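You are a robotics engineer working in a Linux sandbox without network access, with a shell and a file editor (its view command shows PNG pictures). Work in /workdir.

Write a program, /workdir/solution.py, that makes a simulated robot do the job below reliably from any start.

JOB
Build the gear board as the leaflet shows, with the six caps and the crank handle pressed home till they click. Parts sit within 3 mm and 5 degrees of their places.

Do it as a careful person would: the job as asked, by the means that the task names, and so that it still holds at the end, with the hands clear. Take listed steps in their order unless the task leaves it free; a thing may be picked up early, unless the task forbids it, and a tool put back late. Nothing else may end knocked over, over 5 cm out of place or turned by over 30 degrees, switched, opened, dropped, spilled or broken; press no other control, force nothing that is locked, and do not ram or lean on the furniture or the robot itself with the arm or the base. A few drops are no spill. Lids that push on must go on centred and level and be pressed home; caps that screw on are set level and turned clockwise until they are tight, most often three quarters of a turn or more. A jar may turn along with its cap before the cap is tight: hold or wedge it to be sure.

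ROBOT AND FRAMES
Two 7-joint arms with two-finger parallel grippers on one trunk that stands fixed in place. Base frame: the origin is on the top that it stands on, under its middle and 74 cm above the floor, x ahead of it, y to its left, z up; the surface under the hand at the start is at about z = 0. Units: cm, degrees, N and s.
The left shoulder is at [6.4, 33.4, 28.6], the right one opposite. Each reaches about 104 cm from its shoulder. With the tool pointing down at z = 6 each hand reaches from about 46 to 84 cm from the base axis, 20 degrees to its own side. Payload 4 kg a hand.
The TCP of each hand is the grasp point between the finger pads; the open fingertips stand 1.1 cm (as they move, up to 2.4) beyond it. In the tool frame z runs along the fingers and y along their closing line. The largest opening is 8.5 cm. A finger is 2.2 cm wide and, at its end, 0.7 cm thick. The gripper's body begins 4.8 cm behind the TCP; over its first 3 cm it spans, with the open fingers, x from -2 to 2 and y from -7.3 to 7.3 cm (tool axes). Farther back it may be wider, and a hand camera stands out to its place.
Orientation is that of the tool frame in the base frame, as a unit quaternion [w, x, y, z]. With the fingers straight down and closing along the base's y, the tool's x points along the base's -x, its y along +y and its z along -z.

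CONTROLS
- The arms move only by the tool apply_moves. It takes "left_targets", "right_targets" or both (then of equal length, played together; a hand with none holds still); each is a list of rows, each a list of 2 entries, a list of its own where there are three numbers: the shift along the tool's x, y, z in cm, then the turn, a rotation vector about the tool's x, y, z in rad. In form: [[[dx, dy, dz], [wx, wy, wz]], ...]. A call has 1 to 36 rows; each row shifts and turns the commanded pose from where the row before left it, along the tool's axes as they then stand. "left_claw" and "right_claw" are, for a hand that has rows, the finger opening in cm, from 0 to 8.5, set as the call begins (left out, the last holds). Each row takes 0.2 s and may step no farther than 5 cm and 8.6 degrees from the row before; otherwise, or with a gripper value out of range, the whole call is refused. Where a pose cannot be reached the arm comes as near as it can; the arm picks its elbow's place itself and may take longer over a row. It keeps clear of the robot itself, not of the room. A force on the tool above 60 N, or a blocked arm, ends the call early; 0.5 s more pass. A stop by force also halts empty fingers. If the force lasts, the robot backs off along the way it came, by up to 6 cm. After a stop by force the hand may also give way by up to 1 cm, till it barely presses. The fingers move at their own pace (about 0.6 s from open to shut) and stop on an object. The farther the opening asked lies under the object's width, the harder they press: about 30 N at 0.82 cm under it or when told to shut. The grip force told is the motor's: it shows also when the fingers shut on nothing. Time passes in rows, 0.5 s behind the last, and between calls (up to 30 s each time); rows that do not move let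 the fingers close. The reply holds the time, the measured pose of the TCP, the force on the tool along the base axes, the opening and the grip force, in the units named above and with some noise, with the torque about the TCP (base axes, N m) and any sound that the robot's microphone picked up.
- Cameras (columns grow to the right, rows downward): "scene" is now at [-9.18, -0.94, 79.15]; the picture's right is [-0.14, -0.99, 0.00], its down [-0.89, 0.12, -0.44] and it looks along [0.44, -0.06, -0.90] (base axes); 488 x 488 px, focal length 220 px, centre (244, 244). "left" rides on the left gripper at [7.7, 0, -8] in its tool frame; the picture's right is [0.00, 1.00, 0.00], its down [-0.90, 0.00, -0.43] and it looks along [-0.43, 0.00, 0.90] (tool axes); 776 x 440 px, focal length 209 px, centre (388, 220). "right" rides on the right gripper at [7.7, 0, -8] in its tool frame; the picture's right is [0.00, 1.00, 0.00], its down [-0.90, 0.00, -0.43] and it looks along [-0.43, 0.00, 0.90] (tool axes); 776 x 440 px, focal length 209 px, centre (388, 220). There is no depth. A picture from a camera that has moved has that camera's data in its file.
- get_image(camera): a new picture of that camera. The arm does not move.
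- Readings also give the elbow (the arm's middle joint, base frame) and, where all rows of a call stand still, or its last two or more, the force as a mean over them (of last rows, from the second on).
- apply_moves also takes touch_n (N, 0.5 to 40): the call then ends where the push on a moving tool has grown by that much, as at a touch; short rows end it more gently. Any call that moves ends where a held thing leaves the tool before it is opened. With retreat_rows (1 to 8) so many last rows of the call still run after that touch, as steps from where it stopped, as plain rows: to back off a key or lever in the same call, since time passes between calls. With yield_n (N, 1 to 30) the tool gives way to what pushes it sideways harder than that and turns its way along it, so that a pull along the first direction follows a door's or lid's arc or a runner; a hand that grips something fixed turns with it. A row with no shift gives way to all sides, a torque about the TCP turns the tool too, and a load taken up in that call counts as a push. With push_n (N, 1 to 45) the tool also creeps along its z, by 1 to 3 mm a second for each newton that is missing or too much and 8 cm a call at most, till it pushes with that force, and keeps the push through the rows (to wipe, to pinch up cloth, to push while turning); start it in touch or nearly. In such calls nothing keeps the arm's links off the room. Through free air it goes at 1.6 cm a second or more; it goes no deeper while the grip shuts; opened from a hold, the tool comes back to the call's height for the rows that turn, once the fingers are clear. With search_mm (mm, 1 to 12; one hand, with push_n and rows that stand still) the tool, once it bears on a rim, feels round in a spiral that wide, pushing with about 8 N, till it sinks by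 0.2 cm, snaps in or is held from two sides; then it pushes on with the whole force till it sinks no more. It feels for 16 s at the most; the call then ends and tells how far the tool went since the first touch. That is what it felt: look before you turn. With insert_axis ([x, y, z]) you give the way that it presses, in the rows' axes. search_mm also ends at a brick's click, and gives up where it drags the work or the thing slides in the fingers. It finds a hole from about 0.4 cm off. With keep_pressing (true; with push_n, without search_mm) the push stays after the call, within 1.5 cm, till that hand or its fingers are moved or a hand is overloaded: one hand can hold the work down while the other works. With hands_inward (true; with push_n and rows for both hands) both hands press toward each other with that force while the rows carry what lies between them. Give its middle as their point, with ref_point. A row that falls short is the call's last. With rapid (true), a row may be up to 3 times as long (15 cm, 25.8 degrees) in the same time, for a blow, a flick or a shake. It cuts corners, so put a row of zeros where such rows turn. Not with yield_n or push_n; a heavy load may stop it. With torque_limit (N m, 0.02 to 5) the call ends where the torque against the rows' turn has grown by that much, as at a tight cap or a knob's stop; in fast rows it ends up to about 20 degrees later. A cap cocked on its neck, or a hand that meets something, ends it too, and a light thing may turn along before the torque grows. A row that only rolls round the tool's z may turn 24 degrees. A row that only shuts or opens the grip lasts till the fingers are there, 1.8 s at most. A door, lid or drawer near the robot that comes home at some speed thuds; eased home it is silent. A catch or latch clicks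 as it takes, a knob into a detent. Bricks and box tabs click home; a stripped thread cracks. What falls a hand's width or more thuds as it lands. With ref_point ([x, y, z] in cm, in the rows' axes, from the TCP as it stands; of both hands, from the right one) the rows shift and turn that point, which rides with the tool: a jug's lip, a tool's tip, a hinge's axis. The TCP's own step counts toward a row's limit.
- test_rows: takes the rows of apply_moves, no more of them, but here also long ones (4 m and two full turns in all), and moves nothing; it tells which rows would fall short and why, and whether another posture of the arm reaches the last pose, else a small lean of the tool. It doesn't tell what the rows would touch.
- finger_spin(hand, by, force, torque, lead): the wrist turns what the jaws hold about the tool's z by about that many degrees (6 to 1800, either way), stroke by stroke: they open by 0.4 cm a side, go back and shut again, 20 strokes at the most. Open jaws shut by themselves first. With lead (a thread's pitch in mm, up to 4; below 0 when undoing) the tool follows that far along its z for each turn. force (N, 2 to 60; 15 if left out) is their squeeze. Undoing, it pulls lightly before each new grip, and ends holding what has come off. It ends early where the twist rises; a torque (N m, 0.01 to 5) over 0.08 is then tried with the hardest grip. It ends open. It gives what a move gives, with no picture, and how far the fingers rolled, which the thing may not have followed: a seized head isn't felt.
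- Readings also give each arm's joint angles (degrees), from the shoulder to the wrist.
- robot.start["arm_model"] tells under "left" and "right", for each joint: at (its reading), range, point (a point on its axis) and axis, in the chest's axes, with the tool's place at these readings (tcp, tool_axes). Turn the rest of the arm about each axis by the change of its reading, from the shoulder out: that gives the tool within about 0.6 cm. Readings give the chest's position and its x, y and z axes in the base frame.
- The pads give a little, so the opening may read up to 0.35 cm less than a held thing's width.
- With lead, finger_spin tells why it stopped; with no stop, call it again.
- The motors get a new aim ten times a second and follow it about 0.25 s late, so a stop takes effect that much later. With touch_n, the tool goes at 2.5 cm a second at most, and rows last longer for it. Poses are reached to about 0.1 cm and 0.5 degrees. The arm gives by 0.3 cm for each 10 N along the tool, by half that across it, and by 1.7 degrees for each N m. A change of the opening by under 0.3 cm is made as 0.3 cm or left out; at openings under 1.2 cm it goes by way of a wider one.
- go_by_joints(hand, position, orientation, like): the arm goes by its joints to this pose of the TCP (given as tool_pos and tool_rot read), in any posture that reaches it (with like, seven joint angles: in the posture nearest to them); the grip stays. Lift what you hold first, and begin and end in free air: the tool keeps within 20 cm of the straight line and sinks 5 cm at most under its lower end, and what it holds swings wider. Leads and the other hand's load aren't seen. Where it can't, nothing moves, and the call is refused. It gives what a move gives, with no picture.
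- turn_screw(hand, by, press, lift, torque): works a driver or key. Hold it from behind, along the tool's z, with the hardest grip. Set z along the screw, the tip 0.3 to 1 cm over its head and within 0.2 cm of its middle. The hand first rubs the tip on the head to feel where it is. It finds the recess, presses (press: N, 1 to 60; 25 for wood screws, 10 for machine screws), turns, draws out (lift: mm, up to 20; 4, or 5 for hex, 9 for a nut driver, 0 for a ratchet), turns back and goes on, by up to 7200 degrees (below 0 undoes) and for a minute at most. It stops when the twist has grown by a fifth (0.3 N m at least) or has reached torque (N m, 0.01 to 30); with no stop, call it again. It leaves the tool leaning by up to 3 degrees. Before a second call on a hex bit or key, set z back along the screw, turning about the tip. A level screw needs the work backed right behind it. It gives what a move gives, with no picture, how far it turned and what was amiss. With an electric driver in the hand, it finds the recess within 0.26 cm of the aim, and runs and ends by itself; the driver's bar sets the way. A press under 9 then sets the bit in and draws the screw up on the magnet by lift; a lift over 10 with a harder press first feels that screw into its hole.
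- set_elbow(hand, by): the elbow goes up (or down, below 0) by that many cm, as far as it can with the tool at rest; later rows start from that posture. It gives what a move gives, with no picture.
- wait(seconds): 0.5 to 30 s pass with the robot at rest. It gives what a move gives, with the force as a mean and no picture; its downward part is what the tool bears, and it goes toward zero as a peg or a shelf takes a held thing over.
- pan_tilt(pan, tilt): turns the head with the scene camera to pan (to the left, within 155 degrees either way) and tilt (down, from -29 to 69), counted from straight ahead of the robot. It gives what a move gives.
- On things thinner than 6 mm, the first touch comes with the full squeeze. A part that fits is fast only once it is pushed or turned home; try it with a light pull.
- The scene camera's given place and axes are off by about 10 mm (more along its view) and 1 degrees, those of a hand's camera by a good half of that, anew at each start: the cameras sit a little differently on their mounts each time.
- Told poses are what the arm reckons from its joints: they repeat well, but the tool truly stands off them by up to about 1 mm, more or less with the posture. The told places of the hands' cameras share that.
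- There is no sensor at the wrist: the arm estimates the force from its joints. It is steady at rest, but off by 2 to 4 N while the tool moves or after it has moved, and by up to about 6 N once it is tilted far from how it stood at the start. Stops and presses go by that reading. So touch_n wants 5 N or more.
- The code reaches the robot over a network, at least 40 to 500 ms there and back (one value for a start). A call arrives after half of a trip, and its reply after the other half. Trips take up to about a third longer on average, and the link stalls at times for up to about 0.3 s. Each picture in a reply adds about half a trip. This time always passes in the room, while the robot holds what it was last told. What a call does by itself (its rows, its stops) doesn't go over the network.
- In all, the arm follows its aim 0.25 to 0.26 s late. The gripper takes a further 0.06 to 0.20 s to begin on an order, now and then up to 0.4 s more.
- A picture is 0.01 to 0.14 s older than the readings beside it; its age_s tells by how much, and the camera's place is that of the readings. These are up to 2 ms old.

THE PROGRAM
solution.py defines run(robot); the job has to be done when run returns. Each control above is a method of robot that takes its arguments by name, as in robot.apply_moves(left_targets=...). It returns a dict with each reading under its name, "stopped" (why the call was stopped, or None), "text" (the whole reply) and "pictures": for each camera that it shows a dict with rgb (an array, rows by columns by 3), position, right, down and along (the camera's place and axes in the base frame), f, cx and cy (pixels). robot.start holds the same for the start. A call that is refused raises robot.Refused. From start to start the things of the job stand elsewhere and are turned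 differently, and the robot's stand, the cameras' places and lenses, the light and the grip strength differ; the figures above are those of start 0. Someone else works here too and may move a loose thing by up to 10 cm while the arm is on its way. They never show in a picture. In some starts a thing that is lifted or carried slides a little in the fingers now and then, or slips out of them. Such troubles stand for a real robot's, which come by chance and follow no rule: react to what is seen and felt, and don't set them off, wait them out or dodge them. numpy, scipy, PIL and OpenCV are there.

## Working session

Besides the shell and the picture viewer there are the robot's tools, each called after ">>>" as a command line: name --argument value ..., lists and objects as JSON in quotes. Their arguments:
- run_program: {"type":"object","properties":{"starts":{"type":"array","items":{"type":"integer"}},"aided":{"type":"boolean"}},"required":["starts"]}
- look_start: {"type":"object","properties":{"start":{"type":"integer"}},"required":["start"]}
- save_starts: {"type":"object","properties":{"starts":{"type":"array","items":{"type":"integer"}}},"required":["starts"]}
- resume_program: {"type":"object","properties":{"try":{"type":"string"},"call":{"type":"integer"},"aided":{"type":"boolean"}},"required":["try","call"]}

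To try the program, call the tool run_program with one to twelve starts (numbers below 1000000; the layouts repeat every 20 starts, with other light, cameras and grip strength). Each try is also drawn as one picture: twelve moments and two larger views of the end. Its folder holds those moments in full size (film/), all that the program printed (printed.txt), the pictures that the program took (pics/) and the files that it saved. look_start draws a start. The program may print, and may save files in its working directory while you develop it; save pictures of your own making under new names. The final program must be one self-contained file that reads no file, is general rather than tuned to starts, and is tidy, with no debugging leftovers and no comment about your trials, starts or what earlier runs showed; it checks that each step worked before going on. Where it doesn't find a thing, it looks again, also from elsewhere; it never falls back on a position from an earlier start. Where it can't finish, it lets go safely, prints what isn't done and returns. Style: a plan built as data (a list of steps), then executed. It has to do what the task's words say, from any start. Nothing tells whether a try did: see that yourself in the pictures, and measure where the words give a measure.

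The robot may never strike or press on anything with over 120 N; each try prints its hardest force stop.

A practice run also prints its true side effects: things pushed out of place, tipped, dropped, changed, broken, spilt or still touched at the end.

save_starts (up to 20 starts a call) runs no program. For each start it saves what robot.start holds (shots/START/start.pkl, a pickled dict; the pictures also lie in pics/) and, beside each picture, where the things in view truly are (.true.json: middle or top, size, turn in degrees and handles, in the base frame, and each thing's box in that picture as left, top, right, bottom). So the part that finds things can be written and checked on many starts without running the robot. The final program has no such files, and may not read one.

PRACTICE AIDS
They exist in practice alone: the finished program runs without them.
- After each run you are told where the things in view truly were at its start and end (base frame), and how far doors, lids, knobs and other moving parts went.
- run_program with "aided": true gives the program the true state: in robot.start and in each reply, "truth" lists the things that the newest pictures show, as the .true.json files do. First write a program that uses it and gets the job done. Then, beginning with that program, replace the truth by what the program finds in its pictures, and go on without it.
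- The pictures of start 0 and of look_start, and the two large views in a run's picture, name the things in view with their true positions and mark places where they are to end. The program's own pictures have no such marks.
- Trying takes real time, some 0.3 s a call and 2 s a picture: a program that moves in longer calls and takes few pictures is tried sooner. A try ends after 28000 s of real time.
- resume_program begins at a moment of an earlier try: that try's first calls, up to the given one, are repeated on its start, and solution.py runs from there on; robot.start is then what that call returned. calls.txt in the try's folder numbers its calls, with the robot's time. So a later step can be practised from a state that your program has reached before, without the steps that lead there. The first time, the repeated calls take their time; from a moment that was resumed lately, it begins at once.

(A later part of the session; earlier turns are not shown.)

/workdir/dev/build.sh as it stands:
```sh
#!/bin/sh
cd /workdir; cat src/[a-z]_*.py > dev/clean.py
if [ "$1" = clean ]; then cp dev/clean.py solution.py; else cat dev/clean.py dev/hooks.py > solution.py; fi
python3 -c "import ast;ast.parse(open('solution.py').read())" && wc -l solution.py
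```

```bash
cd /workdir && dev/build.sh clean && sed -n 1,420p solution.py
```

```text
1560 solution.py
"""Builds the gear board: six gears onto their pegs, six caps, then the crank handle.

Units are cm, degrees, N and s. A pose is a 4 x 4 matrix, in the base frame unless said
otherwise. A part's own frame lies in the middle of its underside, with z along its axis.
"""
import copy
import itertools
import re
from dataclasses import dataclass

import cv2
import numpy as np
from scipy.spatial.transform import Rotation

UP = np.array([0.0, 0.0, 1.0])


# ---------------------------------------------------------------- poses

def shift(x=0.0, y=0.0, z=0.0):
    pose = np.eye(4)
    pose[:3, 3] = x, y, z
    return pose


def turn(x=0.0, y=0.0, z=0.0):
    pose = np.eye(4)
    pose[:3, :3] = cv2.Rodrigues(np.radians([x, y, z]))[0]
    return pose


def offset(six):
    return shift(*six[:3]) @ turn(*six[3:])


def inverse(pose):
    return np.linalg.inv(pose)


def step_between(start, end):
    """The shift and turn, along the axes of `start`, that lead to `end`."""
    step = inverse(start) @ end
    return np.r_[step[:3, 3], Rotation.from_matrix(step[:3, :3]).as_rotvec(degrees=True)]


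def carry(pose, points):
    return np.asarray(points) @ pose[:3, :3].T + pose[:3, 3]


def place_of(pose):
    return pose[:3, 3].copy()


def bearing(vector):
    return np.degrees(np.arctan2(vector[1], vector[0]))


def lean_of(pose):
    return np.degrees(np.arccos(np.clip(pose[2, 2], -1, 1)))


def wrap(angle, period=360.0):
    return (angle + period / 2) % period - period / 2


def nearest_turn(pose, period, like):
    """The pose, turned about its axis by a multiple of `period` to be nearest to `like`."""
    apart = bearing((inverse(pose) @ like)[:3, 0])
    return pose @ turn(z=apart - wrap(apart, period) if period else apart)


def length(vector):
    return np.linalg.norm(vector, axis=-1)


def polar(radius, angle):
    angle = np.radians(angle)
    return np.stack([radius * np.cos(angle), radius * np.sin(angle)], axis=-1)


# ---------------------------------------------------------------- seeing

# Each material as a sector in log-chroma: its range of hue and its range of strength.
SECTORS = dict(blue=((225, 255), (0.6, 9)), purple=((280, 350), (0.4, 9)),
               green=((112, 165), (0.5, 9)), red=((15, 40), (0.65, 9)),
               orange=((52, 64), (0.95, 9)), yellow=((77, 90), (0.9, 9)),
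               wood=((60, 85), (0.33, 0.7)))
BOARD_CHROMA = polar(0.45, 67)


def chroma_of(rgb):
    red, green, blue = np.moveaxis(np.log(rgb + 8), -1, 0)
    return np.stack([red - green, (red + green) / 2 - blue], axis=-1)


class View:
    """A picture with the camera's pose; `clear` marks the pixels that the gripper leaves free."""

    def __init__(self, picture, pose=None):
        self.rgb = cv2.GaussianBlur(np.asarray(picture["rgb"], np.float32)[..., :3], (0, 0), 0.6)
        self.focal = picture["f"]
        self.centre = np.array([picture["cx"], picture["cy"]]) - 0.5
        self.pose = pose
        if pose is None:
            self.pose = shift(*picture["position"])
            axes = np.array([picture["right"], picture["down"], picture["along"]]).T
            self.pose[:3, :3] = Rotation.from_matrix(axes).as_matrix()
        self.clear = np.ones(self.rgb.shape[:2], np.float32)
        self.cast = np.zeros(2)     # of the light and the camera, in log-chroma
        self.maps = {}

    def project(self, points, pose=None):
        pose = self.pose if pose is None else pose
        local = (points - pose[:3, 3]) @ pose[:3, :3]
        return local[..., :2] / np.maximum(local[..., 2:], 0.5) * self.focal + self.centre

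    def hide(self, points, margin):
        """Leaves out what lies behind the convex hull of the points."""
        hull = cv2.convexHull(np.int32(self.project(points).round()))
        cv2.fillConvexPoly(self.clear, hull, 0)
        cv2.polylines(self.clear, [hull], True, 0, 2 * margin)

    def without(self, bodies):
        """A copy that leaves out the given pairs of a solid and its pose."""
        view = copy.copy(self)
        view.clear = self.clear.copy()
        for solid, pose in bodies:
            view.hide(carry(pose, solid.rings.reshape(-1, 3)), 2)
        return view

    def likeness(self, colour):
        """How much each pixel looks like the material, from 0 to 1."""
        if colour not in self.maps:
            unclipped = np.clip((255 - self.rgb.min(2, keepdims=True)) / 30, 0, 1)
            chroma = chroma_of(self.rgb) - self.cast * unclipped
            if colour == "white":
                light = np.log((self.rgb + 8) / 263).mean(2)
                like = np.exp(0.7 * light - (length(chroma) / 0.33) ** 2)
            else:
                hues, strengths = SECTORS[colour]
                middle = np.mean(hues)
                hue = middle + wrap(np.degrees(np.arctan2(chroma[..., 1], chroma[..., 0])) - middle)
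                way = polar(1, np.clip(hue, *hues))
                nearest = way * np.clip((chroma * way).sum(-1, keepdims=True), *strengths)
                like = np.exp(-(length(chroma - nearest) / 0.25) ** 1.5)
            self.maps[colour] = like.astype(np.float32)
        return self.maps[colour]


def sample(image, pixels, smooth=cv2.INTER_LINEAR):
    return cv2.remap(image, pixels.astype(np.float32), None, smooth)


class Solid:
    """A body as a stack of closed rings, each given by its height and its outline in x and y.

    Its rim is sought where `colour` ends; `any_edge` is the weight of edges of any other kind.
    """

    def __init__(self, colour, sections, at=np.eye(4), any_edge=0.0):
        rings = [np.c_[outline, np.full(len(outline), z)] for z, outline in sections]
        stack = [rings[0] * UP, rings[0]]
        for low, high in zip(rings, rings[1:]):
            pieces = max(1, int(np.ceil((high[0, 2] - low[0, 2]) / 0.3)))
            stack += list(np.linspace(low, high, pieces + 1)[1:])
        self.colour, self.any_edge = colour, any_edge
        self.rings = a = carry(at, stack + [rings[-1] * UP])
        self.onward = b = np.roll(a, -1, axis=1)
        self.normals = np.cross(b[1:] - a[:-1], a[1:] - b[:-1])
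        self.middles = (a[1:] + a[:-1] + b[1:] + b[:-1]) / 4

    def outline(self, view, pose):
        """Points of the silhouette that are in sight: own coordinates, pixels, outward normals."""
        camera = inverse(pose) @ view.pose
        front = ((camera[:3, 3] - self.middles) * self.normals).sum(-1) > 0
        round_, upward = front[1:] != front[:-1], front != np.roll(front, -1, axis=1)
        starts = np.r_[self.rings[1:-1][round_], self.onward[:-1][upward]]
        ends = np.r_[self.onward[1:-1][round_], self.onward[1:][upward]]
        side = np.where(np.r_[front[1:][round_], front[upward]], 1.0, -1.0)
        points = (starts + ends) / 2
        pixels = view.project(points, camera)
        way = (view.project(ends, camera) - view.project(starts, camera)) * side[:, None]
        normals = np.c_[-way[:, 1], way[:, 0]] / (length(way)[:, None] + 1e-9)
        keep = length(way) > 0.7
        if keep.any():
            keep &= sample(view.clear, pixels[None])[0] > 0.99
        if keep.any():
            corner = pixels[keep].min(0) - 3
            body = np.zeros((2 * (pixels[keep].max(0) + 3 - corner)).astype(int)[::-1], np.uint8)
            for ring in view.project(self.rings[1:-1], camera):
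                cv2.fillPoly(body, [np.int32((ring - corner) * 16)], 1, shift=3)
            keep &= sample(body, 2 * (pixels + normals - corner)[None], cv2.INTER_NEAREST)[0] == 0
        return points[keep], pixels[keep], normals[keep]

    def colouring(self, view, pose):
        """How much the faces in sight look like the body's material, from 0 to 1."""
        camera = inverse(pose) @ view.pose
        pixels = view.project(self.middles, camera)
        areas = np.maximum(((camera[:3, 3] - self.middles) * self.normals).sum(-1), 0)
        areas *= sample(view.clear, pixels)
        return (sample(view.likeness(self.colour), pixels) * areas).sum() / (areas.sum() + 1e-9)


@dataclass
class Edges:
    """Model points matched to edges in one picture; `expected` counts those that were in sight."""
    view: View
    points: np.ndarray
    pixels: np.ndarray
    normals: np.ndarray
    expected: int

    def misses(self, pose, camera=None):
        seen = self.view.project(carry(pose, self.points), camera)
        return ((seen - self.pixels) * self.normals).sum(1)


def find_edges(view, solids, pose, reach):
    """Looks up to `reach` pixels to either side of each silhouette for the real edge."""
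    found, expected = [np.zeros((0, 7))], 0
    steps = np.arange(-reach - 1.5, reach + 1.51, 0.5)
    for solid in solids:
        points, pixels, normals = solid.outline(view, pose)
        if not len(points):
            continue
        expected += len(points)
        lines = pixels[:, None] + normals[:, None] * steps[:, None]
        clear = sample(view.clear, lines)
        like = sample(view.likeness(solid.colour), lines) if solid.colour else 0 * clear
        fall = np.maximum(like[:, :-6] - like[:, 6:], 0) + solid.any_edge
        fall *= clear[:, :-6] * clear[:, 6:]
        tone = np.sqrt(np.abs(sample(view.rgb, lines, cv2.INTER_CUBIC)))
        slope = length(tone[:, 4:-2] - tone[:, 2:-4])
        peak = (slope[:, 1:-1] >= slope[:, :-2]) & (slope[:, 1:-1] > slope[:, 2:])
        near = 1 - 0.5 * (steps[4:-4] / reach) ** 2
        score = peak * fall[:, 1:-1] * slope[:, 1:-1] * near
        rows, best = np.arange(len(points)), score.argmax(1) + 1
        before, top, after = (slope[rows, best + k] for k in (-1, 0, 1))
        away = steps[best + 3] + 0.25 * (before - after) / np.minimum(before - 2 * top + after, -1e-6)
        good = (score.max(1) > 0) & (top > 0.3) & (fall[rows, best] > 0.12)
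        found.append(np.c_[points, pixels + normals * away[:, None], normals][good])
    found = np.vstack(found)
    return Edges(view, found[:, :3], found[:, 3:5], found[:, 5:], expected)


def adjust(misses, start, spread, tolerance):
    """Robust least squares with the unknowns expected within `spread` of zero.

    Returns the unknowns and their covariance.
    """
    values, prior = np.array(start, float), np.diag(1 / np.square(spread))
    for _ in range(4):
        now = misses(values)
        slopes = np.array([misses(values + step) - now for step in 1e-4 * np.eye(len(values))]) / 1e-4
        weighted = slopes / (1 + (now / tolerance) ** 2) ** 2
        information = weighted @ slopes.T + prior
        values -= np.linalg.solve(information, weighted @ now + prior @ values)
    return values, np.linalg.inv(information)


@dataclass
class Fit:
    pose: np.ndarray
    match: float        # share of the silhouette in sight that lies on an edge
    support: int        # number of such points
    doubt: np.ndarray   # standard deviations of the shift and turn
    edges: list
    body: Solid

    def is_clear(self):
        """Whether both the outline and the colour within it are the body's."""
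        return (self.match > 0.6 and self.support >= 14 * len(self.edges)
                and np.mean([self.body.colouring(e.view, self.pose) for e in self.edges]) > 0.35)


def fit(views, solids, guess, spread, reaches=(6, 3, 2), axes=None):
    """Moves a model from `guess` till its silhouette lies on the edges in the pictures.

    `spread` tells how far it may shift and turn along the axes of the pose `axes` (its own if
    left out).
    """
    axes = guess if axes is None else axes
    rest = inverse(axes) @ guess
    values = np.zeros(6)

    def misses(six):
        pose = axes @ offset(six) @ rest
        return np.concatenate([e.misses(pose) for e in edges])

    for reach in reaches:
        edges = [find_edges(view, solids, axes @ offset(values) @ rest, reach) for view in views]
        values, covariance = adjust(misses, values, spread, 0.7 * reach)
    support = int((np.abs(misses(values)) < 0.9).sum())
    expected = max(1, sum(e.expected for e in edges))
    return Fit(axes @ offset(values) @ rest, support / expected, support,
               np.sqrt(np.diag(covariance)), edges, solids[0])


# ---------------------------------------------------------------- the kit and the plan

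TRAY_FLOOR, TRAY_RIM, BOARD_TOP, WASHER_TOP, PEG_TOP = 0.4, 1.6, 2.35, 2.39, 5.9
BOARD_HALF = np.array([8.245, 15.742])
GEAR_HEIGHT = 2.6
CRANK_HOLE = shift(2.6, 0, 0.9)     # on the blue gear
FLOORS = np.array([0.0, TRAY_FLOOR, BOARD_TOP])
HOLDER_FLOOR = 0.6
# The leaflet leans back behind the board: its x is its thickness, y its width and z its height.
LEAFLET = shift(17.3) @ turn(y=30)
LEAFLET_HALF_WIDTH, LEAFLET_HEIGHT = 21.5, 31.0

# The leaflet's view from above, in its order: colour, teeth, peg and the bearing of a tooth.
# The board's x points away from the builder. The blue gear's tooth is the one by the crank hole.
GEAR_TABLE = [("blue", 16, (-2.197, 9.797), 170.0), ("yellow", 8, (2.336, 5.716), 4.4),
              ("green", 12, (-0.058, 1.213), 23.9), ("red", 10, (3.390, -3.200), 18.6),
              ("purple", 9, (-0.723, -5.770), 26.6), ("orange", 11, (-2.299, -10.621), 11.0)]


def lathe(colour, profile, at=np.eye(4), any_edge=0.0):
    """A round body from its profile of (height, radius)."""
    sections = [(z, polar(radius, np.arange(32) * 360 / 32)) for z, radius in profile]
    return Solid(colour, sections, at, any_edge)


def ring(radius, at):
    """A circular edge whose two sides may have any colour."""
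    return lathe(None, [(-0.001, radius), (0.0, radius)], at, any_edge=1.0)


def board_solid():
    def rim(inset):
        corners = [np.sign(polar(1, 45 + start)) * (BOARD_HALF - 2.0)
                   + polar(2.0 - inset, start + np.linspace(0, 90, 5)) for start in range(0, 360, 90)]
        corners = np.vstack(corners)
        pieces = [2, 2, 2, 2, 24, 2, 2, 2, 2, 48] * 2
        return np.vstack([np.linspace(a, b, n, endpoint=False)
                          for a, b, n in zip(corners, np.roll(corners, -1, axis=0), pieces)])

    return Solid("wood", [(0, rim(0)), (BOARD_TOP - 0.23, rim(0)), (BOARD_TOP, rim(0.23))],
                 any_edge=0.08)


def gear_solid(colour, teeth):
    def toothed(bevel):
        radii = teeth / 4 + np.array([-0.564, -0.282, 0, 0.213, 0.426]) - bevel * np.linspace(0, 0.08, 5)
        half_widths = np.array([0.333, 0.37, 0.315, 0.219, 0.104]) * (1 - 0.48 * bevel)
        flank = np.degrees(np.arcsin(half_widths / radii))
        angles = np.r_[-flank, flank[::-1], 180 / teeth] + 360 / teeth * np.arange(teeth)[:, None]
        return polar(np.tile(np.r_[radii, radii[::-1], radii[0]], teeth), angles.ravel())

    hub = polar(1, (np.arange(11 * teeth) - 4.5) * 360 / (11 * teeth))
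    return Solid(colour, [(0, toothed(1)), (0.18, toothed(0)), (0.8, toothed(0)), (1.0, toothed(1)),
                          (1.001, 1.21 * hub), (2.45, 1.21 * hub), (GEAR_HEIGHT, 1.08 * hub)])


@dataclass(eq=False)
class Part:
    name: str
    model: list         # the body, then its inner edges
    teeth: int          # 0 for a round part
    period: float       # the turn about its axis after which it looks the same; 0 if round
    radius: float
    height: float
    waist: float        # height of its widest place
    width: float        # across the place where it is gripped
    grip: float         # height down to which the fingertips reach
    depth: float        # how far it goes on after it meets the peg or hole

    @property
    def colour(self):
        return self.model[0].colour

    def lowest(self, pose):
        return carry(pose, self.model[0].rings)[..., 2].min()

    def middle(self, pose):
        return carry(pose, self.waist * UP)


def gear(colour, teeth):
    model = [gear_solid(colour, teeth), ring(0.515, shift(z=GEAR_HEIGHT))]
    period = 360 / teeth
    if colour == "blue":
        model, period = model + [ring(0.41, CRANK_HOLE)], 360
    return Part(f"{colour} gear", model, teeth, period, teeth / 4 + 0.45, GEAR_HEIGHT, 0.6,
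                width=2.48, grip=1.25, depth=PEG_TOP - WASHER_TOP)


CAP_PROFILE = [(0, 1.115), (1.05, 1.115), (1.6, 0.81)]
CAP = Part("cap", [lathe("white", CAP_PROFILE, any_edge=0.15), ring(1.115, shift(z=1.05))],
           0, 0, 1.12, 1.6, 0.9, width=2.2, grip=0.2, depth=0.8)
CRANK_PROFILE = [(0, 0.3), (0.1, 0.4), (0.8, 0.4), (0.801, 0.655), (2.55, 0.655), (2.93, 0.92),
                 (4.73, 0.92), (5.3, 0.47)]
CRANK = Part("crank handle", [lathe("wood", CRANK_PROFILE, any_edge=0.15), ring(0.47, shift(z=5.3))],
             0, 0, 0.92, 5.3, 3.8, width=1.8, grip=2.7, depth=0.9)
GEARS = [gear(colour, teeth) for colour, teeth, _, _ in GEAR_TABLE]
HUB = lathe(None, [(1.0, 1.21), (GEAR_HEIGHT, 1.21)])
BOARD = board_solid()


@dataclass(eq=False)
class Place:
    """Where a part belongs, in the board's frame, and how far the work on it has come."""
    name: str
    part: Part
    seat: np.ndarray
    clicked: bool = False
    pose: np.ndarray = None     # of its part, as last seen

    @property
    def filled(self):
        return self.pose is not None

    def errors(self):
        """By how much a gear stands too high, and by how much it is turned."""
        off = inverse(self.seat) @ self.pose
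        return off[2, 3], wrap(bearing(off[:3, 0]), self.part.period)


def make_plan():
    """The steps of the leaflet as a list of (action, place)."""
```

```bash
cd /workdir && sed -n 420,980p solution.py
```

```text
    """The steps of the leaflet as a list of (action, place)."""
    gears, caps = [], []
    for part, (colour, _, peg, tooth) in zip(GEARS, GEAR_TABLE):
        gears.append(Place(part.name, part, shift(*peg, WASHER_TOP) @ turn(z=tooth)))
        caps.append(Place(f"cap of the {colour} gear", CAP, shift(*peg, PEG_TOP - CAP.depth)))
    crank = Place(CRANK.name, CRANK, gears[0].seat @ CRANK_HOLE @ shift(z=-0.8))
    return ([(action, place) for place in gears for action in ("fit", "mesh")]
            + [(action, place) for place in caps + [crank] for action in ("fit", "press")]
            + [("inspect", place) for place in gears + caps + [crank]])


# ---------------------------------------------------------------- a hand

DOWN = turn(y=180)
FINGERTIP = 2.35            # beyond the TCP, at openings under 5 cm
WIDEST = 8.5                # opening of the fingers
WRIST = 31.0                # behind the TCP
UPPER_ARM, FOREARM = 42.1, 31.4
SPAN = 70.0                 # from shoulder to wrist, at the most
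SIGHT_LINE = np.array([0, -0.36, 0.93])     # in a hand's camera: well clear of the fingers
SAFE_HEIGHT = 11.5          # of the TCP: the fingers pass over everything on the table


class Setback(Exception):
    """A step did not go as planned."""


class BoardLost(Setback):
    """The board does not show where it was last seen."""


def attitude(yaw, tilt=0.0, roll=0.0):
    """Fingers down, then tilted about their closing line so that the wrist goes toward `yaw`."""
    return turn(z=yaw) @ turn(y=tilt) @ turn(x=roll) @ DOWN


def finger_boxes(opening):
    """The fingers, their links and the gripper's body as ranges of the tool's x, y and z."""
    inner = opening / 2
    boxes = [((-1.1, 1.1), (inner + 0.05, inner + 0.7), (-1.4, FINGERTIP)),
             ((-0.85, 0.85), (inner + 0.5, inner + 1.7), (-2.4, 0.7)),
             ((-1.4, 1.4), (inner, inner + 2.1), (-5.0, -1.2)),
             ((-1.4, 1.4), (inner + 1.0, inner + 3.5), (-7.0, -2.0)),
             ((-2.0, 2.0), (0.0, 7.5), (-8.0, -4.8))]
    return boxes + [(x, (-y[0], -y[1]), z) for x, y, z in boxes]


def hand_points(opening):
    """Points throughout the fingers, the camera and the wrist, in the tool's frame."""
    boxes = finger_boxes(opening) + [((4, 10.5), (-5, 5), (-11, -6)), ((-4, 4), (-4, 4), (-36, -8))]
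    return np.array([point for box in boxes
                     for point in itertools.product(*(np.linspace(*span, 3) for span in box))])


HAND_POINTS = hand_points(5.0)


class Hand:
    """One arm. Every move is sent as the step from the measured pose, which takes out lag."""

    def __init__(self, robot, name):
        self.robot, self.name = robot, name
        self.shoulder = np.array([*robot.start["arm_model"][name]["point"][0][:2],
                                  robot.start["chest position"][2]])
        self.side = np.sign(self.shoulder[1])
        self.table = 0.0        # the height that this arm reads at the table top
        self.cast = np.zeros(2)
        self.leaflet = None
        self.sounds = []
        self.unreached = []     # poses that the arm has fallen short of
        self.read(robot.start)
        self.mount = inverse(self.pose) @ View(robot.start["pictures"][name]).pose

    def read(self, reply):
        w, x, y, z = reply[f"{self.name}_tool_rot"]
        self.pose = shift(*reply[f"{self.name}_tool_pos"] - self.table * UP)
        self.pose[:3, :3] = Rotation.from_quat([x, y, z, w]).as_matrix()
        self.opening = reply[f"{self.name}_width"]
        self.joints = np.array(reply[f"{self.name}_joint angles"])
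        self.listen(reply)

    def listen(self, reply):
        self.sounds += re.findall(r"snap|click|pop", str(reply.get("heard", "")))

    def leeway(self, pose):
        """How far the wrist may still go toward the shoulder, and away from it.

        Nearer in, the elbow would fold up, or the arm would lose its posture because the upper arm
        stands upright or the hand lies in line with the forearm.
        """
        wrist = carry(pose, [0, 0, -WRIST]) - self.shoulder
        out, span = length(wrist[:2]), length(wrist)
        at_wrist = (FOREARM ** 2 + span ** 2 - UPPER_ARM ** 2) / (2 * FOREARM * span)
        forearm = bearing([out, wrist[2]]) - np.degrees(np.arccos(np.clip(at_wrist, -1, 1)))
        bend = forearm - bearing([pose[2, 2], -pose[:2, 2] @ wrist[:2] / out]) % 360 + 270
        return (min(out - np.clip(wrist[2] + 11.5, 26, 40), (bend - 20) / 1.6),
                np.sqrt(SPAN ** 2 - wrist[2] ** 2) - out)

    def is_twisted(self):
        """Whether the arm has left its plain posture, with the elbow up and the wrist bent down."""
        _, shoulder, upper_arm, _, forearm, wrist, _ = self.joints
        return min(shoulder, wrist) < 0 or max(abs(upper_arm), abs(forearm)) > 95

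    def untwist(self, goal):
        """Goes by the joints to a pose with the fingers down, and into the plain posture."""
        x, y, z, w = Rotation.from_matrix(goal[:3, :3]).as_quat()
        heading = bearing(place_of(goal) - self.shoulder)
        plain = [-self.side * heading, 15, 0, 120, 0, 45, self.side * 135]
        self.read(self.robot.go_by_joints(hand=self.name, position=place_of(goal).tolist(),
                                          orientation=[w, x, y, z], like=np.array(plain).tolist()))

    def stance(self, pose):
        """A pose as x, y, z, spin, tilt and roll.

        The spin is the yaw counted from the arm's bearing; the last joint cannot pass a spin of 0.
        """
        yaw, tilt, roll = Rotation.from_matrix((pose @ DOWN)[:3, :3]).as_euler("ZYX", degrees=True)
        spin = (yaw - bearing(place_of(pose) - self.shoulder)) % 360
        return np.array([*place_of(pose), spin, tilt, roll])

    def room_to_leaflet(self, pose):
        if self.leaflet is None:
            return np.inf
        x, y, z = carry(inverse(self.leaflet) @ pose, HAND_POINTS).T
        return np.max([-x, np.abs(y) - LEAFLET_HALF_WIDTH - 2, z - LEAFLET_HEIGHT - 2], axis=0).min()

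    def pose_at(self, stance):
        """The pose of a stance, moved as far as the arm's reach and the leaflet call for."""
        way = bearing(stance[:3] - self.shoulder)
        pose = shift(*stance[:3]) @ attitude(way + stance[3], *stance[4:])
        for _ in range(4):
            inward, outward = self.leeway(pose)
            pose = shift(*polar(min(outward, 0) - min(inward, 0), way)) @ pose
            pose = shift(min(self.room_to_leaflet(pose) - 1.5, 0)) @ pose
        return pose

    def send(self, poses, claw=None, touch=None):
        """Plays the poses as rows. Tells whether a touch ended them."""
        rows = [[step[:3].tolist(), np.radians(step[3:]).tolist()]
                for step in map(step_between, [self.pose] + poses, poses)]
        options = {f"{self.name}_claw": claw, "touch_n": touch}
        options = {name: value for name, value in options.items() if value is not None}
        for first in range(0, len(rows), 36):
            reply = self.robot.apply_moves(**{f"{self.name}_targets": rows[first:first + 36]}, **options)
            self.read(reply)
            if reply["stopped"]:
                if touch and "changed" in reply["stopped"]:
                    return True
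                raise Setback(reply["stopped"])
        return False

    def slide(self, goal, step=1.5, touch=None):
        """Goes straight to a pose nearby."""
        way = step_between(self.pose, goal)
        count = int(max(length(way[:3]) / step, length(way[3:]) / 4)) + 1
        poses = [self.pose @ offset(way * (row + 1) / count) for row in range(count)]
        return self.send(poses + poses[-1:], touch=touch)

    def rise(self, height=SAFE_HEIGHT):
        if self.pose[2, 3] < height - 0.2:
            self.slide(shift(z=height - self.pose[2, 3]) @ self.pose)

    def travel(self, goal, claw=None, within=1.5):
        """Goes to a pose as straight as the reach allows, starting and ending gently."""
        start, end = self.stance(self.pose), self.stance(goal)
        start[3] -= 360 * round((start[3] - 180 + self.side * self.joints[6]) / 360)
        shares = np.linspace(0, 1, 41)[:, None]
        stances = start + (end - start) * shares
        upright = min(1, abs(end[3] - start[3]) / 150) * np.sin(np.pi * shares)     # spares the wrist
        stances[:, 4:] *= 1 - upright
        stances[:, 2:3] += 1.5 * upright
        path = [self.pose, *map(self.pose_at, stances[1:-1]), goal]
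        spins = abs(end[3] - start[3]) / len(shares)
        rows = np.cumsum([0] + [max(length(step[:3]) / 2, length(step[3:]) / 5, spins / 5, 1e-6)
                                for step in map(step_between, path, path[1:])])
        times = np.linspace(0, 1, int(rows[-1]) + 3)[1:]
        poses = []
        for at in np.interp(times ** 2 * (3 - 2 * times), rows / rows[-1], np.arange(len(path))):
            first = min(int(at), len(path) - 2)
            poses.append(path[first] @ offset(step_between(*path[first:first + 2]) * (at - first)))
        self.send(poses + [goal], claw=claw)
        short = step_between(self.pose, goal)
        if max(length(short[:3]), length(short[3:]) / 3) > within:
            self.unreached.append(goal)
            raise Setback(f"the {self.name} hand fell short of its goal")

    def grip(self, opening):
        self.send([self.pose] * 3, claw=opening)

    def vantage(self, spot, distance, spin=45, tilt=0, roll=0):
        """The pose within reach, with about this attitude, whose camera has a spot well in view."""
        poses = []
        for leaning in np.arange(-20, 41, 5):
            ideal = attitude(bearing(spot - self.shoulder) + spin, leaning, roll)
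            ideal = shift(*spot - carry(ideal @ self.mount, distance * SIGHT_LINE)) @ ideal
            stance = self.stance(ideal)
            out = stance[:2] - self.shoulder[:2]
            stance[:2] += polar(length(out), np.clip(bearing(out), -80, 80)) - out
            stance[2] = max(stance[2], SAFE_HEIGHT + 0.06 * abs(roll))
            stance[3] = np.clip(spin + wrap(stance[3] - spin), 20, 340)
            pose = self.pose_at(stance)
            poses.append((length(place_of(pose - ideal)[:2]) + 0.15 * abs(leaning - tilt), pose))
        return min(poses, key=lambda pair: pair[0])[1]

    def look(self):
        reply = self.robot.get_image(camera=self.name)
        self.listen(reply)
        view = View(reply["pictures"][self.name])
        view.tool, view.opening = self.pose, self.opening
        return self.frame(view)

    def frame(self, view, margin=1):
        """Gives a picture of this hand its camera's data and masks the gripper in it."""
        view.pose, view.cast = view.tool @ self.mount, self.cast
        view.clear[:] = 1
        for box in finger_boxes(view.opening):
            view.hide(carry(view.tool, list(itertools.product(*box))), margin)
        return view


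# ---------------------------------------------------------------- finding things

GRID = 0.25     # cm to a cell in the maps of the table


def table_map(view, colour, middle, half, height):
    """A colour's likeness as seen from straight above, for things at the given height."""
    steps = np.arange(-half, half, GRID)
    cells = np.dstack([*np.meshgrid(middle[0] + steps, middle[1] + steps, indexing="ij"),
                       np.full((len(steps), len(steps)), height)])
    pixels = view.project(cells)
    clear = sample(view.clear, pixels)
    return cells, sample(view.likeness(colour), pixels) * clear, clear


def find_board(view):
    """The pose of the wooden rectangle that has the board's size, or None."""
    cells, wood, _ = table_map(view, "wood", (35, 0), 70, BOARD_TOP)
    found = []
    for level in (0.85, 0.7, 0.55, 0.4):
        mask = cv2.morphologyEx(np.uint8(wood > level), cv2.MORPH_OPEN, np.ones((5, 5)))
        for contour in cv2.findContours(mask, cv2.RETR_EXTERNAL, cv2.CHAIN_APPROX_SIMPLE)[0]:
            points = np.float32(cells[contour[:, 0, 1], contour[:, 0, 0], :2])
            middle, size, yaw = cv2.minAreaRect(points)
            error = length(np.sort(size) / (2 * BOARD_HALF) - 1)
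            if error < 0.16 and cv2.contourArea(cv2.convexHull(points)) > 0.85 * np.prod(size):
                found.append((error, *middle, wrap(yaw + 90 * (size[0] > size[1]), 180)))
    if not found:
        return None
    _, x, y, yaw = min(found)
    return shift(x, y) @ turn(z=yaw)


def colour_cast(views, board):
    """By how much the board's colour in these pictures differs from its own."""
    points = carry(board, list(itertools.product(range(-5, 6), range(-12, 13), [BOARD_TOP])))
    colours = np.vstack([sample(view.rgb, pixels)[sample(view.clear, pixels) > 0.99]
                         for view in views for pixels in [view.project(points)[None]]])
    colours = colours[colours[:, 0] < 250]
    return np.median(chroma_of(colours), axis=0) - BOARD_CHROMA if len(colours) > 50 else np.zeros(2)


def find_spots(views, part, middle, half):
    """Points where the part's colour stands out at its size in all views, best first."""
    around = np.int32(polar((part.radius + 0.7) / GRID, np.arange(0, 360, 45)).round())
    size = int((part.radius + 1.0) / GRID)

    def contrast_at(view, height):
        cells, like, clear = table_map(view, part.colour, middle, half + size * GRID, height)
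        within, seen, without, seen_around = (cv2.GaussianBlur(image, (0, 0), blur / GRID)
                                              for blur in (0.35 * part.radius, 0.25)
                                              for image in (like, clear))
        without /= np.maximum(seen_around, 0.3)
        without = np.sort([np.roll(without, step, (0, 1)) for step in around], axis=0)[-3]
        return np.dstack([cells, (within / np.maximum(seen, 0.3) - without) * (seen > 0.6)])

    layers = np.array([np.min([contrast_at(view, height) for view in views], axis=0)
                       for height in np.arange(0.5, 6.6, 0.5)])
    best = np.take_along_axis(layers, layers[..., 3:].argmax(0)[None], 0)[0]
    contrast = best[..., 3]
    peaks = best[(contrast == cv2.dilate(contrast, np.ones((size, size))))
                 & (contrast > (0.12 if part.teeth else 0.04))
                 & (length(best[..., :2] - middle[:2]) < half)]
    return peaks[np.argsort(-peaks[:, 3]), :3]


def hole_contrast(views, pose, radius):
    """How much a hole about the origin of a pose stands out from the face around it."""
    circles = [np.c_[polar(share * radius, np.arange(0, 360, 45)), np.zeros(8)] for share in (0.4, 1.6)]
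    contrasts = []
    for view in views:
        pixels = view.project(carry(pose, circles))
        within, around = np.log(sample(view.rgb, pixels) + 8)
        in_sight = sample(view.clear, pixels)[0].min()
        contrasts.append(length(within - np.median(around, axis=0)).mean() * in_sight)
    return np.mean(contrasts)


def face_crank_hole(views, pose):
    """Turns the blue gear's pose by whole teeth till its x points at the crank hole, if that shows."""
    views = [view.without([(HUB, pose)]) for view in views]
    poses = [pose @ turn(z=tooth) for tooth in np.arange(0, 360, 22.5)]
    contrasts = [hole_contrast(views, turned @ CRANK_HOLE, 0.41) for turned in poses]
    return poses[np.argmax(contrasts)] if max(contrasts) > 0.3 else pose


def face_bore(views, part, found):
    """Of a gear's fit and that of the gear turned over, the one whose bore shows where it should."""
    def merit(candidate):
        end = shift(z=GEAR_HEIGHT * (lean_of(candidate.pose) < 90))
        return candidate.match + 0.08 * hole_contrast(views, candidate.pose @ end, 0.515)

    overturned = found.pose @ shift(z=1.0) @ turn(x=180)
    return max(found, fit_part(views, part, overturned, [0.3] * 3, 8, (4, 3, 2, 2)), key=merit)


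def face_hollow(view, pose):
    """Turns a cap's pose over where the end in view is hollow and should not be, or vice versa."""
    if 45 < lean_of(pose) < 135:
        return pose
    is_upright = lean_of(pose) < 90
    circles = [np.c_[polar(radius, np.arange(0, 360, 45)), np.full(8, CAP.height * is_upright)]
               for radius in (0.15, 0.75)]
    middle, rim = np.median(sample(view.rgb, view.project(carry(pose, circles))), axis=(1, 2))
    return pose @ shift(z=CAP.height) @ turn(y=180) if (middle < 0.7 * rim) == is_upright else pose


def fit_part(views, part, guess, shifts=(0.5, 0.5, 0.1), lean=0.3, reaches=(6, 3, 2)):
    """The best fit of a part near `guess`, however its teeth stand."""
    spins = np.arange(3) * 120 / part.teeth if part.teeth else [0]
    spread = [*shifts, lean, lean, 10 if part.teeth else 0.01]
    best = max((fit(views, part.model[:1], guess @ turn(z=spin), spread, reaches,
                    axes=guess @ shift(z=part.waist)) for spin in spins), key=lambda f: f.match)
    if part.period == 360:
        best.pose = face_crank_hole(views, nearest_turn(best.pose, 360 / part.teeth, guess))
    if part is CAP:
        best.pose = face_hollow(views[0], best.pose)
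    return best


def fit_standing(views, part, point):
    """The fit of a part that stands upright about a point, or None."""
    best = max((fit_part(views, part, shift(*point[:2], height), [0.5] * 3, reaches=reaches)
                for height, reaches in ((TRAY_FLOOR, (4, 3, 2)), (point[2] - part.waist, (8, 5, 3, 2)))),
               key=lambda found: found.match)
    on_floor = np.abs(FLOORS - best.pose[2, 3]).min() < 0.55 and lean_of(best.pose) < 90
    return best if on_floor and best.is_clear() else None


def fit_tumbled(views, part, point):
    """The best fit of a part that lies around a point in any attitude."""
    def merit(found):
        return found.match + 0.4 * min(0, part.lowest(found.pose) + 0.2)

    leans = (15, 45, 130, 160) if part.teeth else (45, 90, 135)
    turns = [np.eye(4), turn(y=180)] + [turn(*polar(lean, way)) for lean in leans
                                        for way in range(0, 360, 30 if lean == 90 else 60)]
    guesses = [shift(*point) @ tumble @ shift(z=-part.waist) for tumble in turns]
    guesses += [shift(z=max(0, TRAY_FLOOR - part.lowest(guess))) @ guess for guess in guesses]
    fits = sorted((fit_part(views, part, guess, [0.5] * 3, 15, (7, 4)) for guess in guesses), key=merit)
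    best = max((fit_part(views, part, found.pose, [0.3] * 3, 8, (4, 3, 2, 2)) for found in fits[-8:]),
               key=merit)
    return face_bore(views, part, best) if part.teeth else best


def settled(part, pose):
    """The pose made level and set on its floor, where it is all but so."""
    floors = np.append(FLOORS, HOLDER_FLOOR) if part is CRANK else FLOORS
    floor = floors[np.abs(floors - pose[2, 3]).argmin()]
    if lean_of(pose) > (12 if part is CAP else 3) or abs(floor - pose[2, 3]) > 0.5:
        return pose
    return shift(*part.middle(pose)[:2], floor) @ turn(z=bearing(pose[:3, 0]))
# ---------------------------------------------------------------- knowing the desk

CLOSE_LOOK, WIDE_LOOK = 19.0, 33.0      # distances of the camera
PARKING_HEIGHT = 20.0
# Views of the empty board that show where a camera sits: (place along it, distance, spin, tilt).
CALIBRATION_VIEWS = [(0, 32, 35, 0), (8, 22, 35, 22), (-8, 20, 60, 0), (0, 22, 120, -10),
                     (8, 20, 170, 0), (-7, 23, 200, 20), (0, 25, 110, 22)]
# Where to look for parts, from the board's middle: beside it first, then all around.
TRAY_SPOTS = [(1, -31), (1, 31)]
OTHER_SPOTS = [(0, 10), (0, -10)] + [(x, y) for y in (10, -10, 30, -30, 48, -48) for x in (10, -12)]
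SURVEY_RADIUS = 14.5


@dataclass(eq=False)
class Loose:
    part: Part
    pose: np.ndarray

    def is_tumbled(self):
        return lean_of(self.pose) > 3


class Desk:
    """Looks at the board and the parts, and keeps track of where they are."""

    def __init__(self, robot, places):
        self.robot, self.places = robot, places
        self.hands = [Hand(robot, "left"), Hand(robot, "right")]
        self.hand = self.hands[0]       # the one at work
        self.board = self.layout = None     # the board's pose, now and as it was first set out
        self.loose = []
        self.rests = []     # spots on the trays where the gears lay at first
        self.spins = itertools.cycle((45, 45, 80, 110, 60))     # each survey has another outlook

    def prepare(self):
        self.board = self.search_board()
        self.note_layout()
        for hand in self.hands[::-1]:
            self.stand_aside(hand)
        for hand in self.hands:
            self.calibrate(hand)
            self.note_layout()
        for spot in TRAY_SPOTS:
            self.survey(carry(self.layout, [*spot, 0]))
        for part in self.wanted():
            self.search(part, TRAY_SPOTS)
        self.rests = [np.r_[item.pose[:2, 3], TRAY_FLOOR] for item in self.loose if item.part.teeth]

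    def note_layout(self):
        """The leaflet and the trays stand around the place where the board was first set out."""
        if self.layout is None or length(place_of(self.board - self.layout)) < 4:
            self.layout = self.board
            for hand in self.hands:
                hand.leaflet = self.layout @ LEAFLET

    # ------------------------------------------------------------ the two hands

    def stand_aside(self, hand, *spots):
        """Takes a hand out to its own side, well away from the board and the given spots."""
        if self.board is not None:
            spots += (place_of(self.board) + [0, 4 * hand.side, 0],)
        out = max([abs(hand.shoulder[1])] + [hand.side * spot[1] + 37 for spot in spots])
        parking = hand.pose_at(np.r_[hand.shoulder[0] + 25, hand.side * out, PARKING_HEIGHT, 45, 0, 0])
        _, y, z = place_of(hand.pose)
        if hand.is_twisted():
            hand.rise(PARKING_HEIGHT)
            hand.untwist(parking)
        elif hand.side * y < out - 4 or z < PARKING_HEIGHT - 2:
            hand.rise()
            hand.travel(parking, claw=4.5, within=8)

    def engage(self, hand, *spots):
        """Makes `hand` the one at work and gets the other out of its way."""
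        self.stand_aside(next(other for other in self.hands if other is not hand), *spots)
        self.hand = hand
        hand.rise()
        if hand.is_twisted():
            self.stand_aside(hand)

    def engage_near(self, spot):
        """Keeps the hand at work on, unless the spot is far easier for the other."""
        def effort(hand):
            distance = length((spot - hand.shoulder)[:2])
            return max(0, distance - 42, 5 * (19 - distance)) + 7 * (hand is not self.hand)

        self.engage(min(self.hands, key=effort), spot)

    def look_at(self, spot, distance, spin=45, tilt=0, roll=0):
        self.hand.rise()
        self.hand.travel(self.hand.vantage(spot, distance, spin, tilt, roll), within=12)
        return self.hand.look()

    # ------------------------------------------------------------ the board

    def search_board(self):
        """The board's rough pose: with the head as it stands, then turned, then from the hands."""
        pan, tilt = self.robot.start["head pan, tilt"]
        for turned in (None, 0, 30, -30):
            if turned is not None:
                for hand in self.hands:
                    self.stand_aside(hand)
                self.robot.pan_tilt(pan=pan + turned, tilt=tilt)
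            board = find_board(View(self.robot.get_image(camera="scene")["pictures"]["scene"]))
            if board is not None:
                return board
        for hand in self.hands:
            board = find_board(hand.look())
            if board is not None:
                return board
        raise Setback("the board is not to be seen")

    def calibrate(self, hand):
        """Finds how the hand's camera sits, and the table's height, from views of the board."""
        for enough in (0.75, 0.6, 0.45):
            self.engage(hand, place_of(self.board))
            views = [self.look_at(carry(self.board, [0, along, BOARD_TOP]), *attitude_)
                     for along, *attitude_ in CALIBRATION_VIEWS]
            mount, board = hand.mount, self.board
            hand.cast = colour_cast(views, board)
            self.adjust_camera(hand, views, [BOARD], 25, (40, 20, 10, 4, 2))
            self.board = max((self.board @ turn(z=way) for way in (0, 180)), key=lambda pose: sum(
                fit([view], self.board_model(), pose, [0.2] * 6, (3,)).support for view in views))
            if self.adjust_camera(hand, views, self.board_model(), 2, (3, 2)) > enough:
                hand.table, self.board[2, 3] = self.board[2, 3], 0.0
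                hand.pose = shift(z=-hand.table) @ hand.pose
                return
            hand.mount, self.board = mount, board
            self.stand_aside(hand)
            self.board = self.search_board()
        raise Setback(f"the {hand.name} camera does not show the board clearly")

    def adjust_camera(self, hand, views, model, margin, reaches):
        """Fits the camera's mount and the board to all views. Returns the share that agrees."""
        edges = [fit([hand.frame(view, margin)], model, self.board, [2, 2, 1, 1, 1, 2], reaches).edges[0]
                 for view in views]

        def poses(values):
            return hand.mount @ offset(values[:6]), self.board @ shift(*values[6:9]) @ turn(z=values[9])

        def misses(values):
            mount, board = poses(values)
            return np.concatenate([e.misses(board, e.view.tool @ mount) for e in edges])

        values = np.zeros(10)
        for tolerance in (40, 10, 3, 1.5):
            values, _ = adjust(misses, values, [1] * 6 + [3, 3, 0.2, 3], tolerance)
        agreeing = (np.abs(misses(values)) < 1.2).sum() / sum(e.expected for e in edges)
        hand.mount, self.board = poses(values)
        for view in views:
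            hand.frame(view)
        return agreeing

    def board_model(self):
        """The board's outline and, for each peg, its washer, its end or its cap."""
        model = [BOARD]
        for wheel, cap in zip(self.places[:6], self.places[6:]):
            if cap.filled:
                model.append(lathe("white", CAP_PROFILE, cap.seat))
            elif wheel.filled:
                model.append(lathe("wood", [(-0.1, 0.5), (0.7, 0.5), (0.8, 0.4)], cap.seat))
            else:
                model.append(lathe("white", [(-0.05, 1.02), (0, 1.02)], wheel.seat))
        return model

    def sight_board(self, view):
        """The board's pose as this picture shows it, with the arm's own small errors in it."""
        for reaches, enough in (((5, 3, 2), 0.45), ((30, 15, 6, 3, 2), 0.65)):
            found = fit([view], self.board_model(), self.board, [1, 1, 0.08, 0.15, 0.15, 1], reaches)
            if found.match > enough and found.doubt[:2].max() < 0.1:
                self.board = shift(*place_of(found.pose)[:2]) @ turn(z=bearing(found.pose[:3, 0]))
                return found.pose
        raise BoardLost("the board is not where it was")

    def past_tops(self, view, board):
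        """The picture without the caps and the crank handle that are in place."""
        return view.without([(place.part.model[0], board @ place.seat)
                             for place in self.places[6:] if place.filled])

    def sight_placed(self, place, view):
        """The pose of a place's part in the board's frame, or None if it is not on its peg."""
        part, board = place.part, self.sight_board(view)
        if part.teeth:
            view = self.past_tops(view, board)
        found = max((fit_part([view], part, board @ place.seat @ shift(z=raised), (0.1, 0.1, 0.4))
                     for raised in (0, 0.9)), key=lambda found: found.match)
        pose = inverse(board) @ found.pose
        if part.teeth and self.places[-1].filled:       # the handle hides the crank hole
            pose = nearest_turn(pose, 360 / part.teeth, place.seat)
        off = place_of(pose - place.seat)
```

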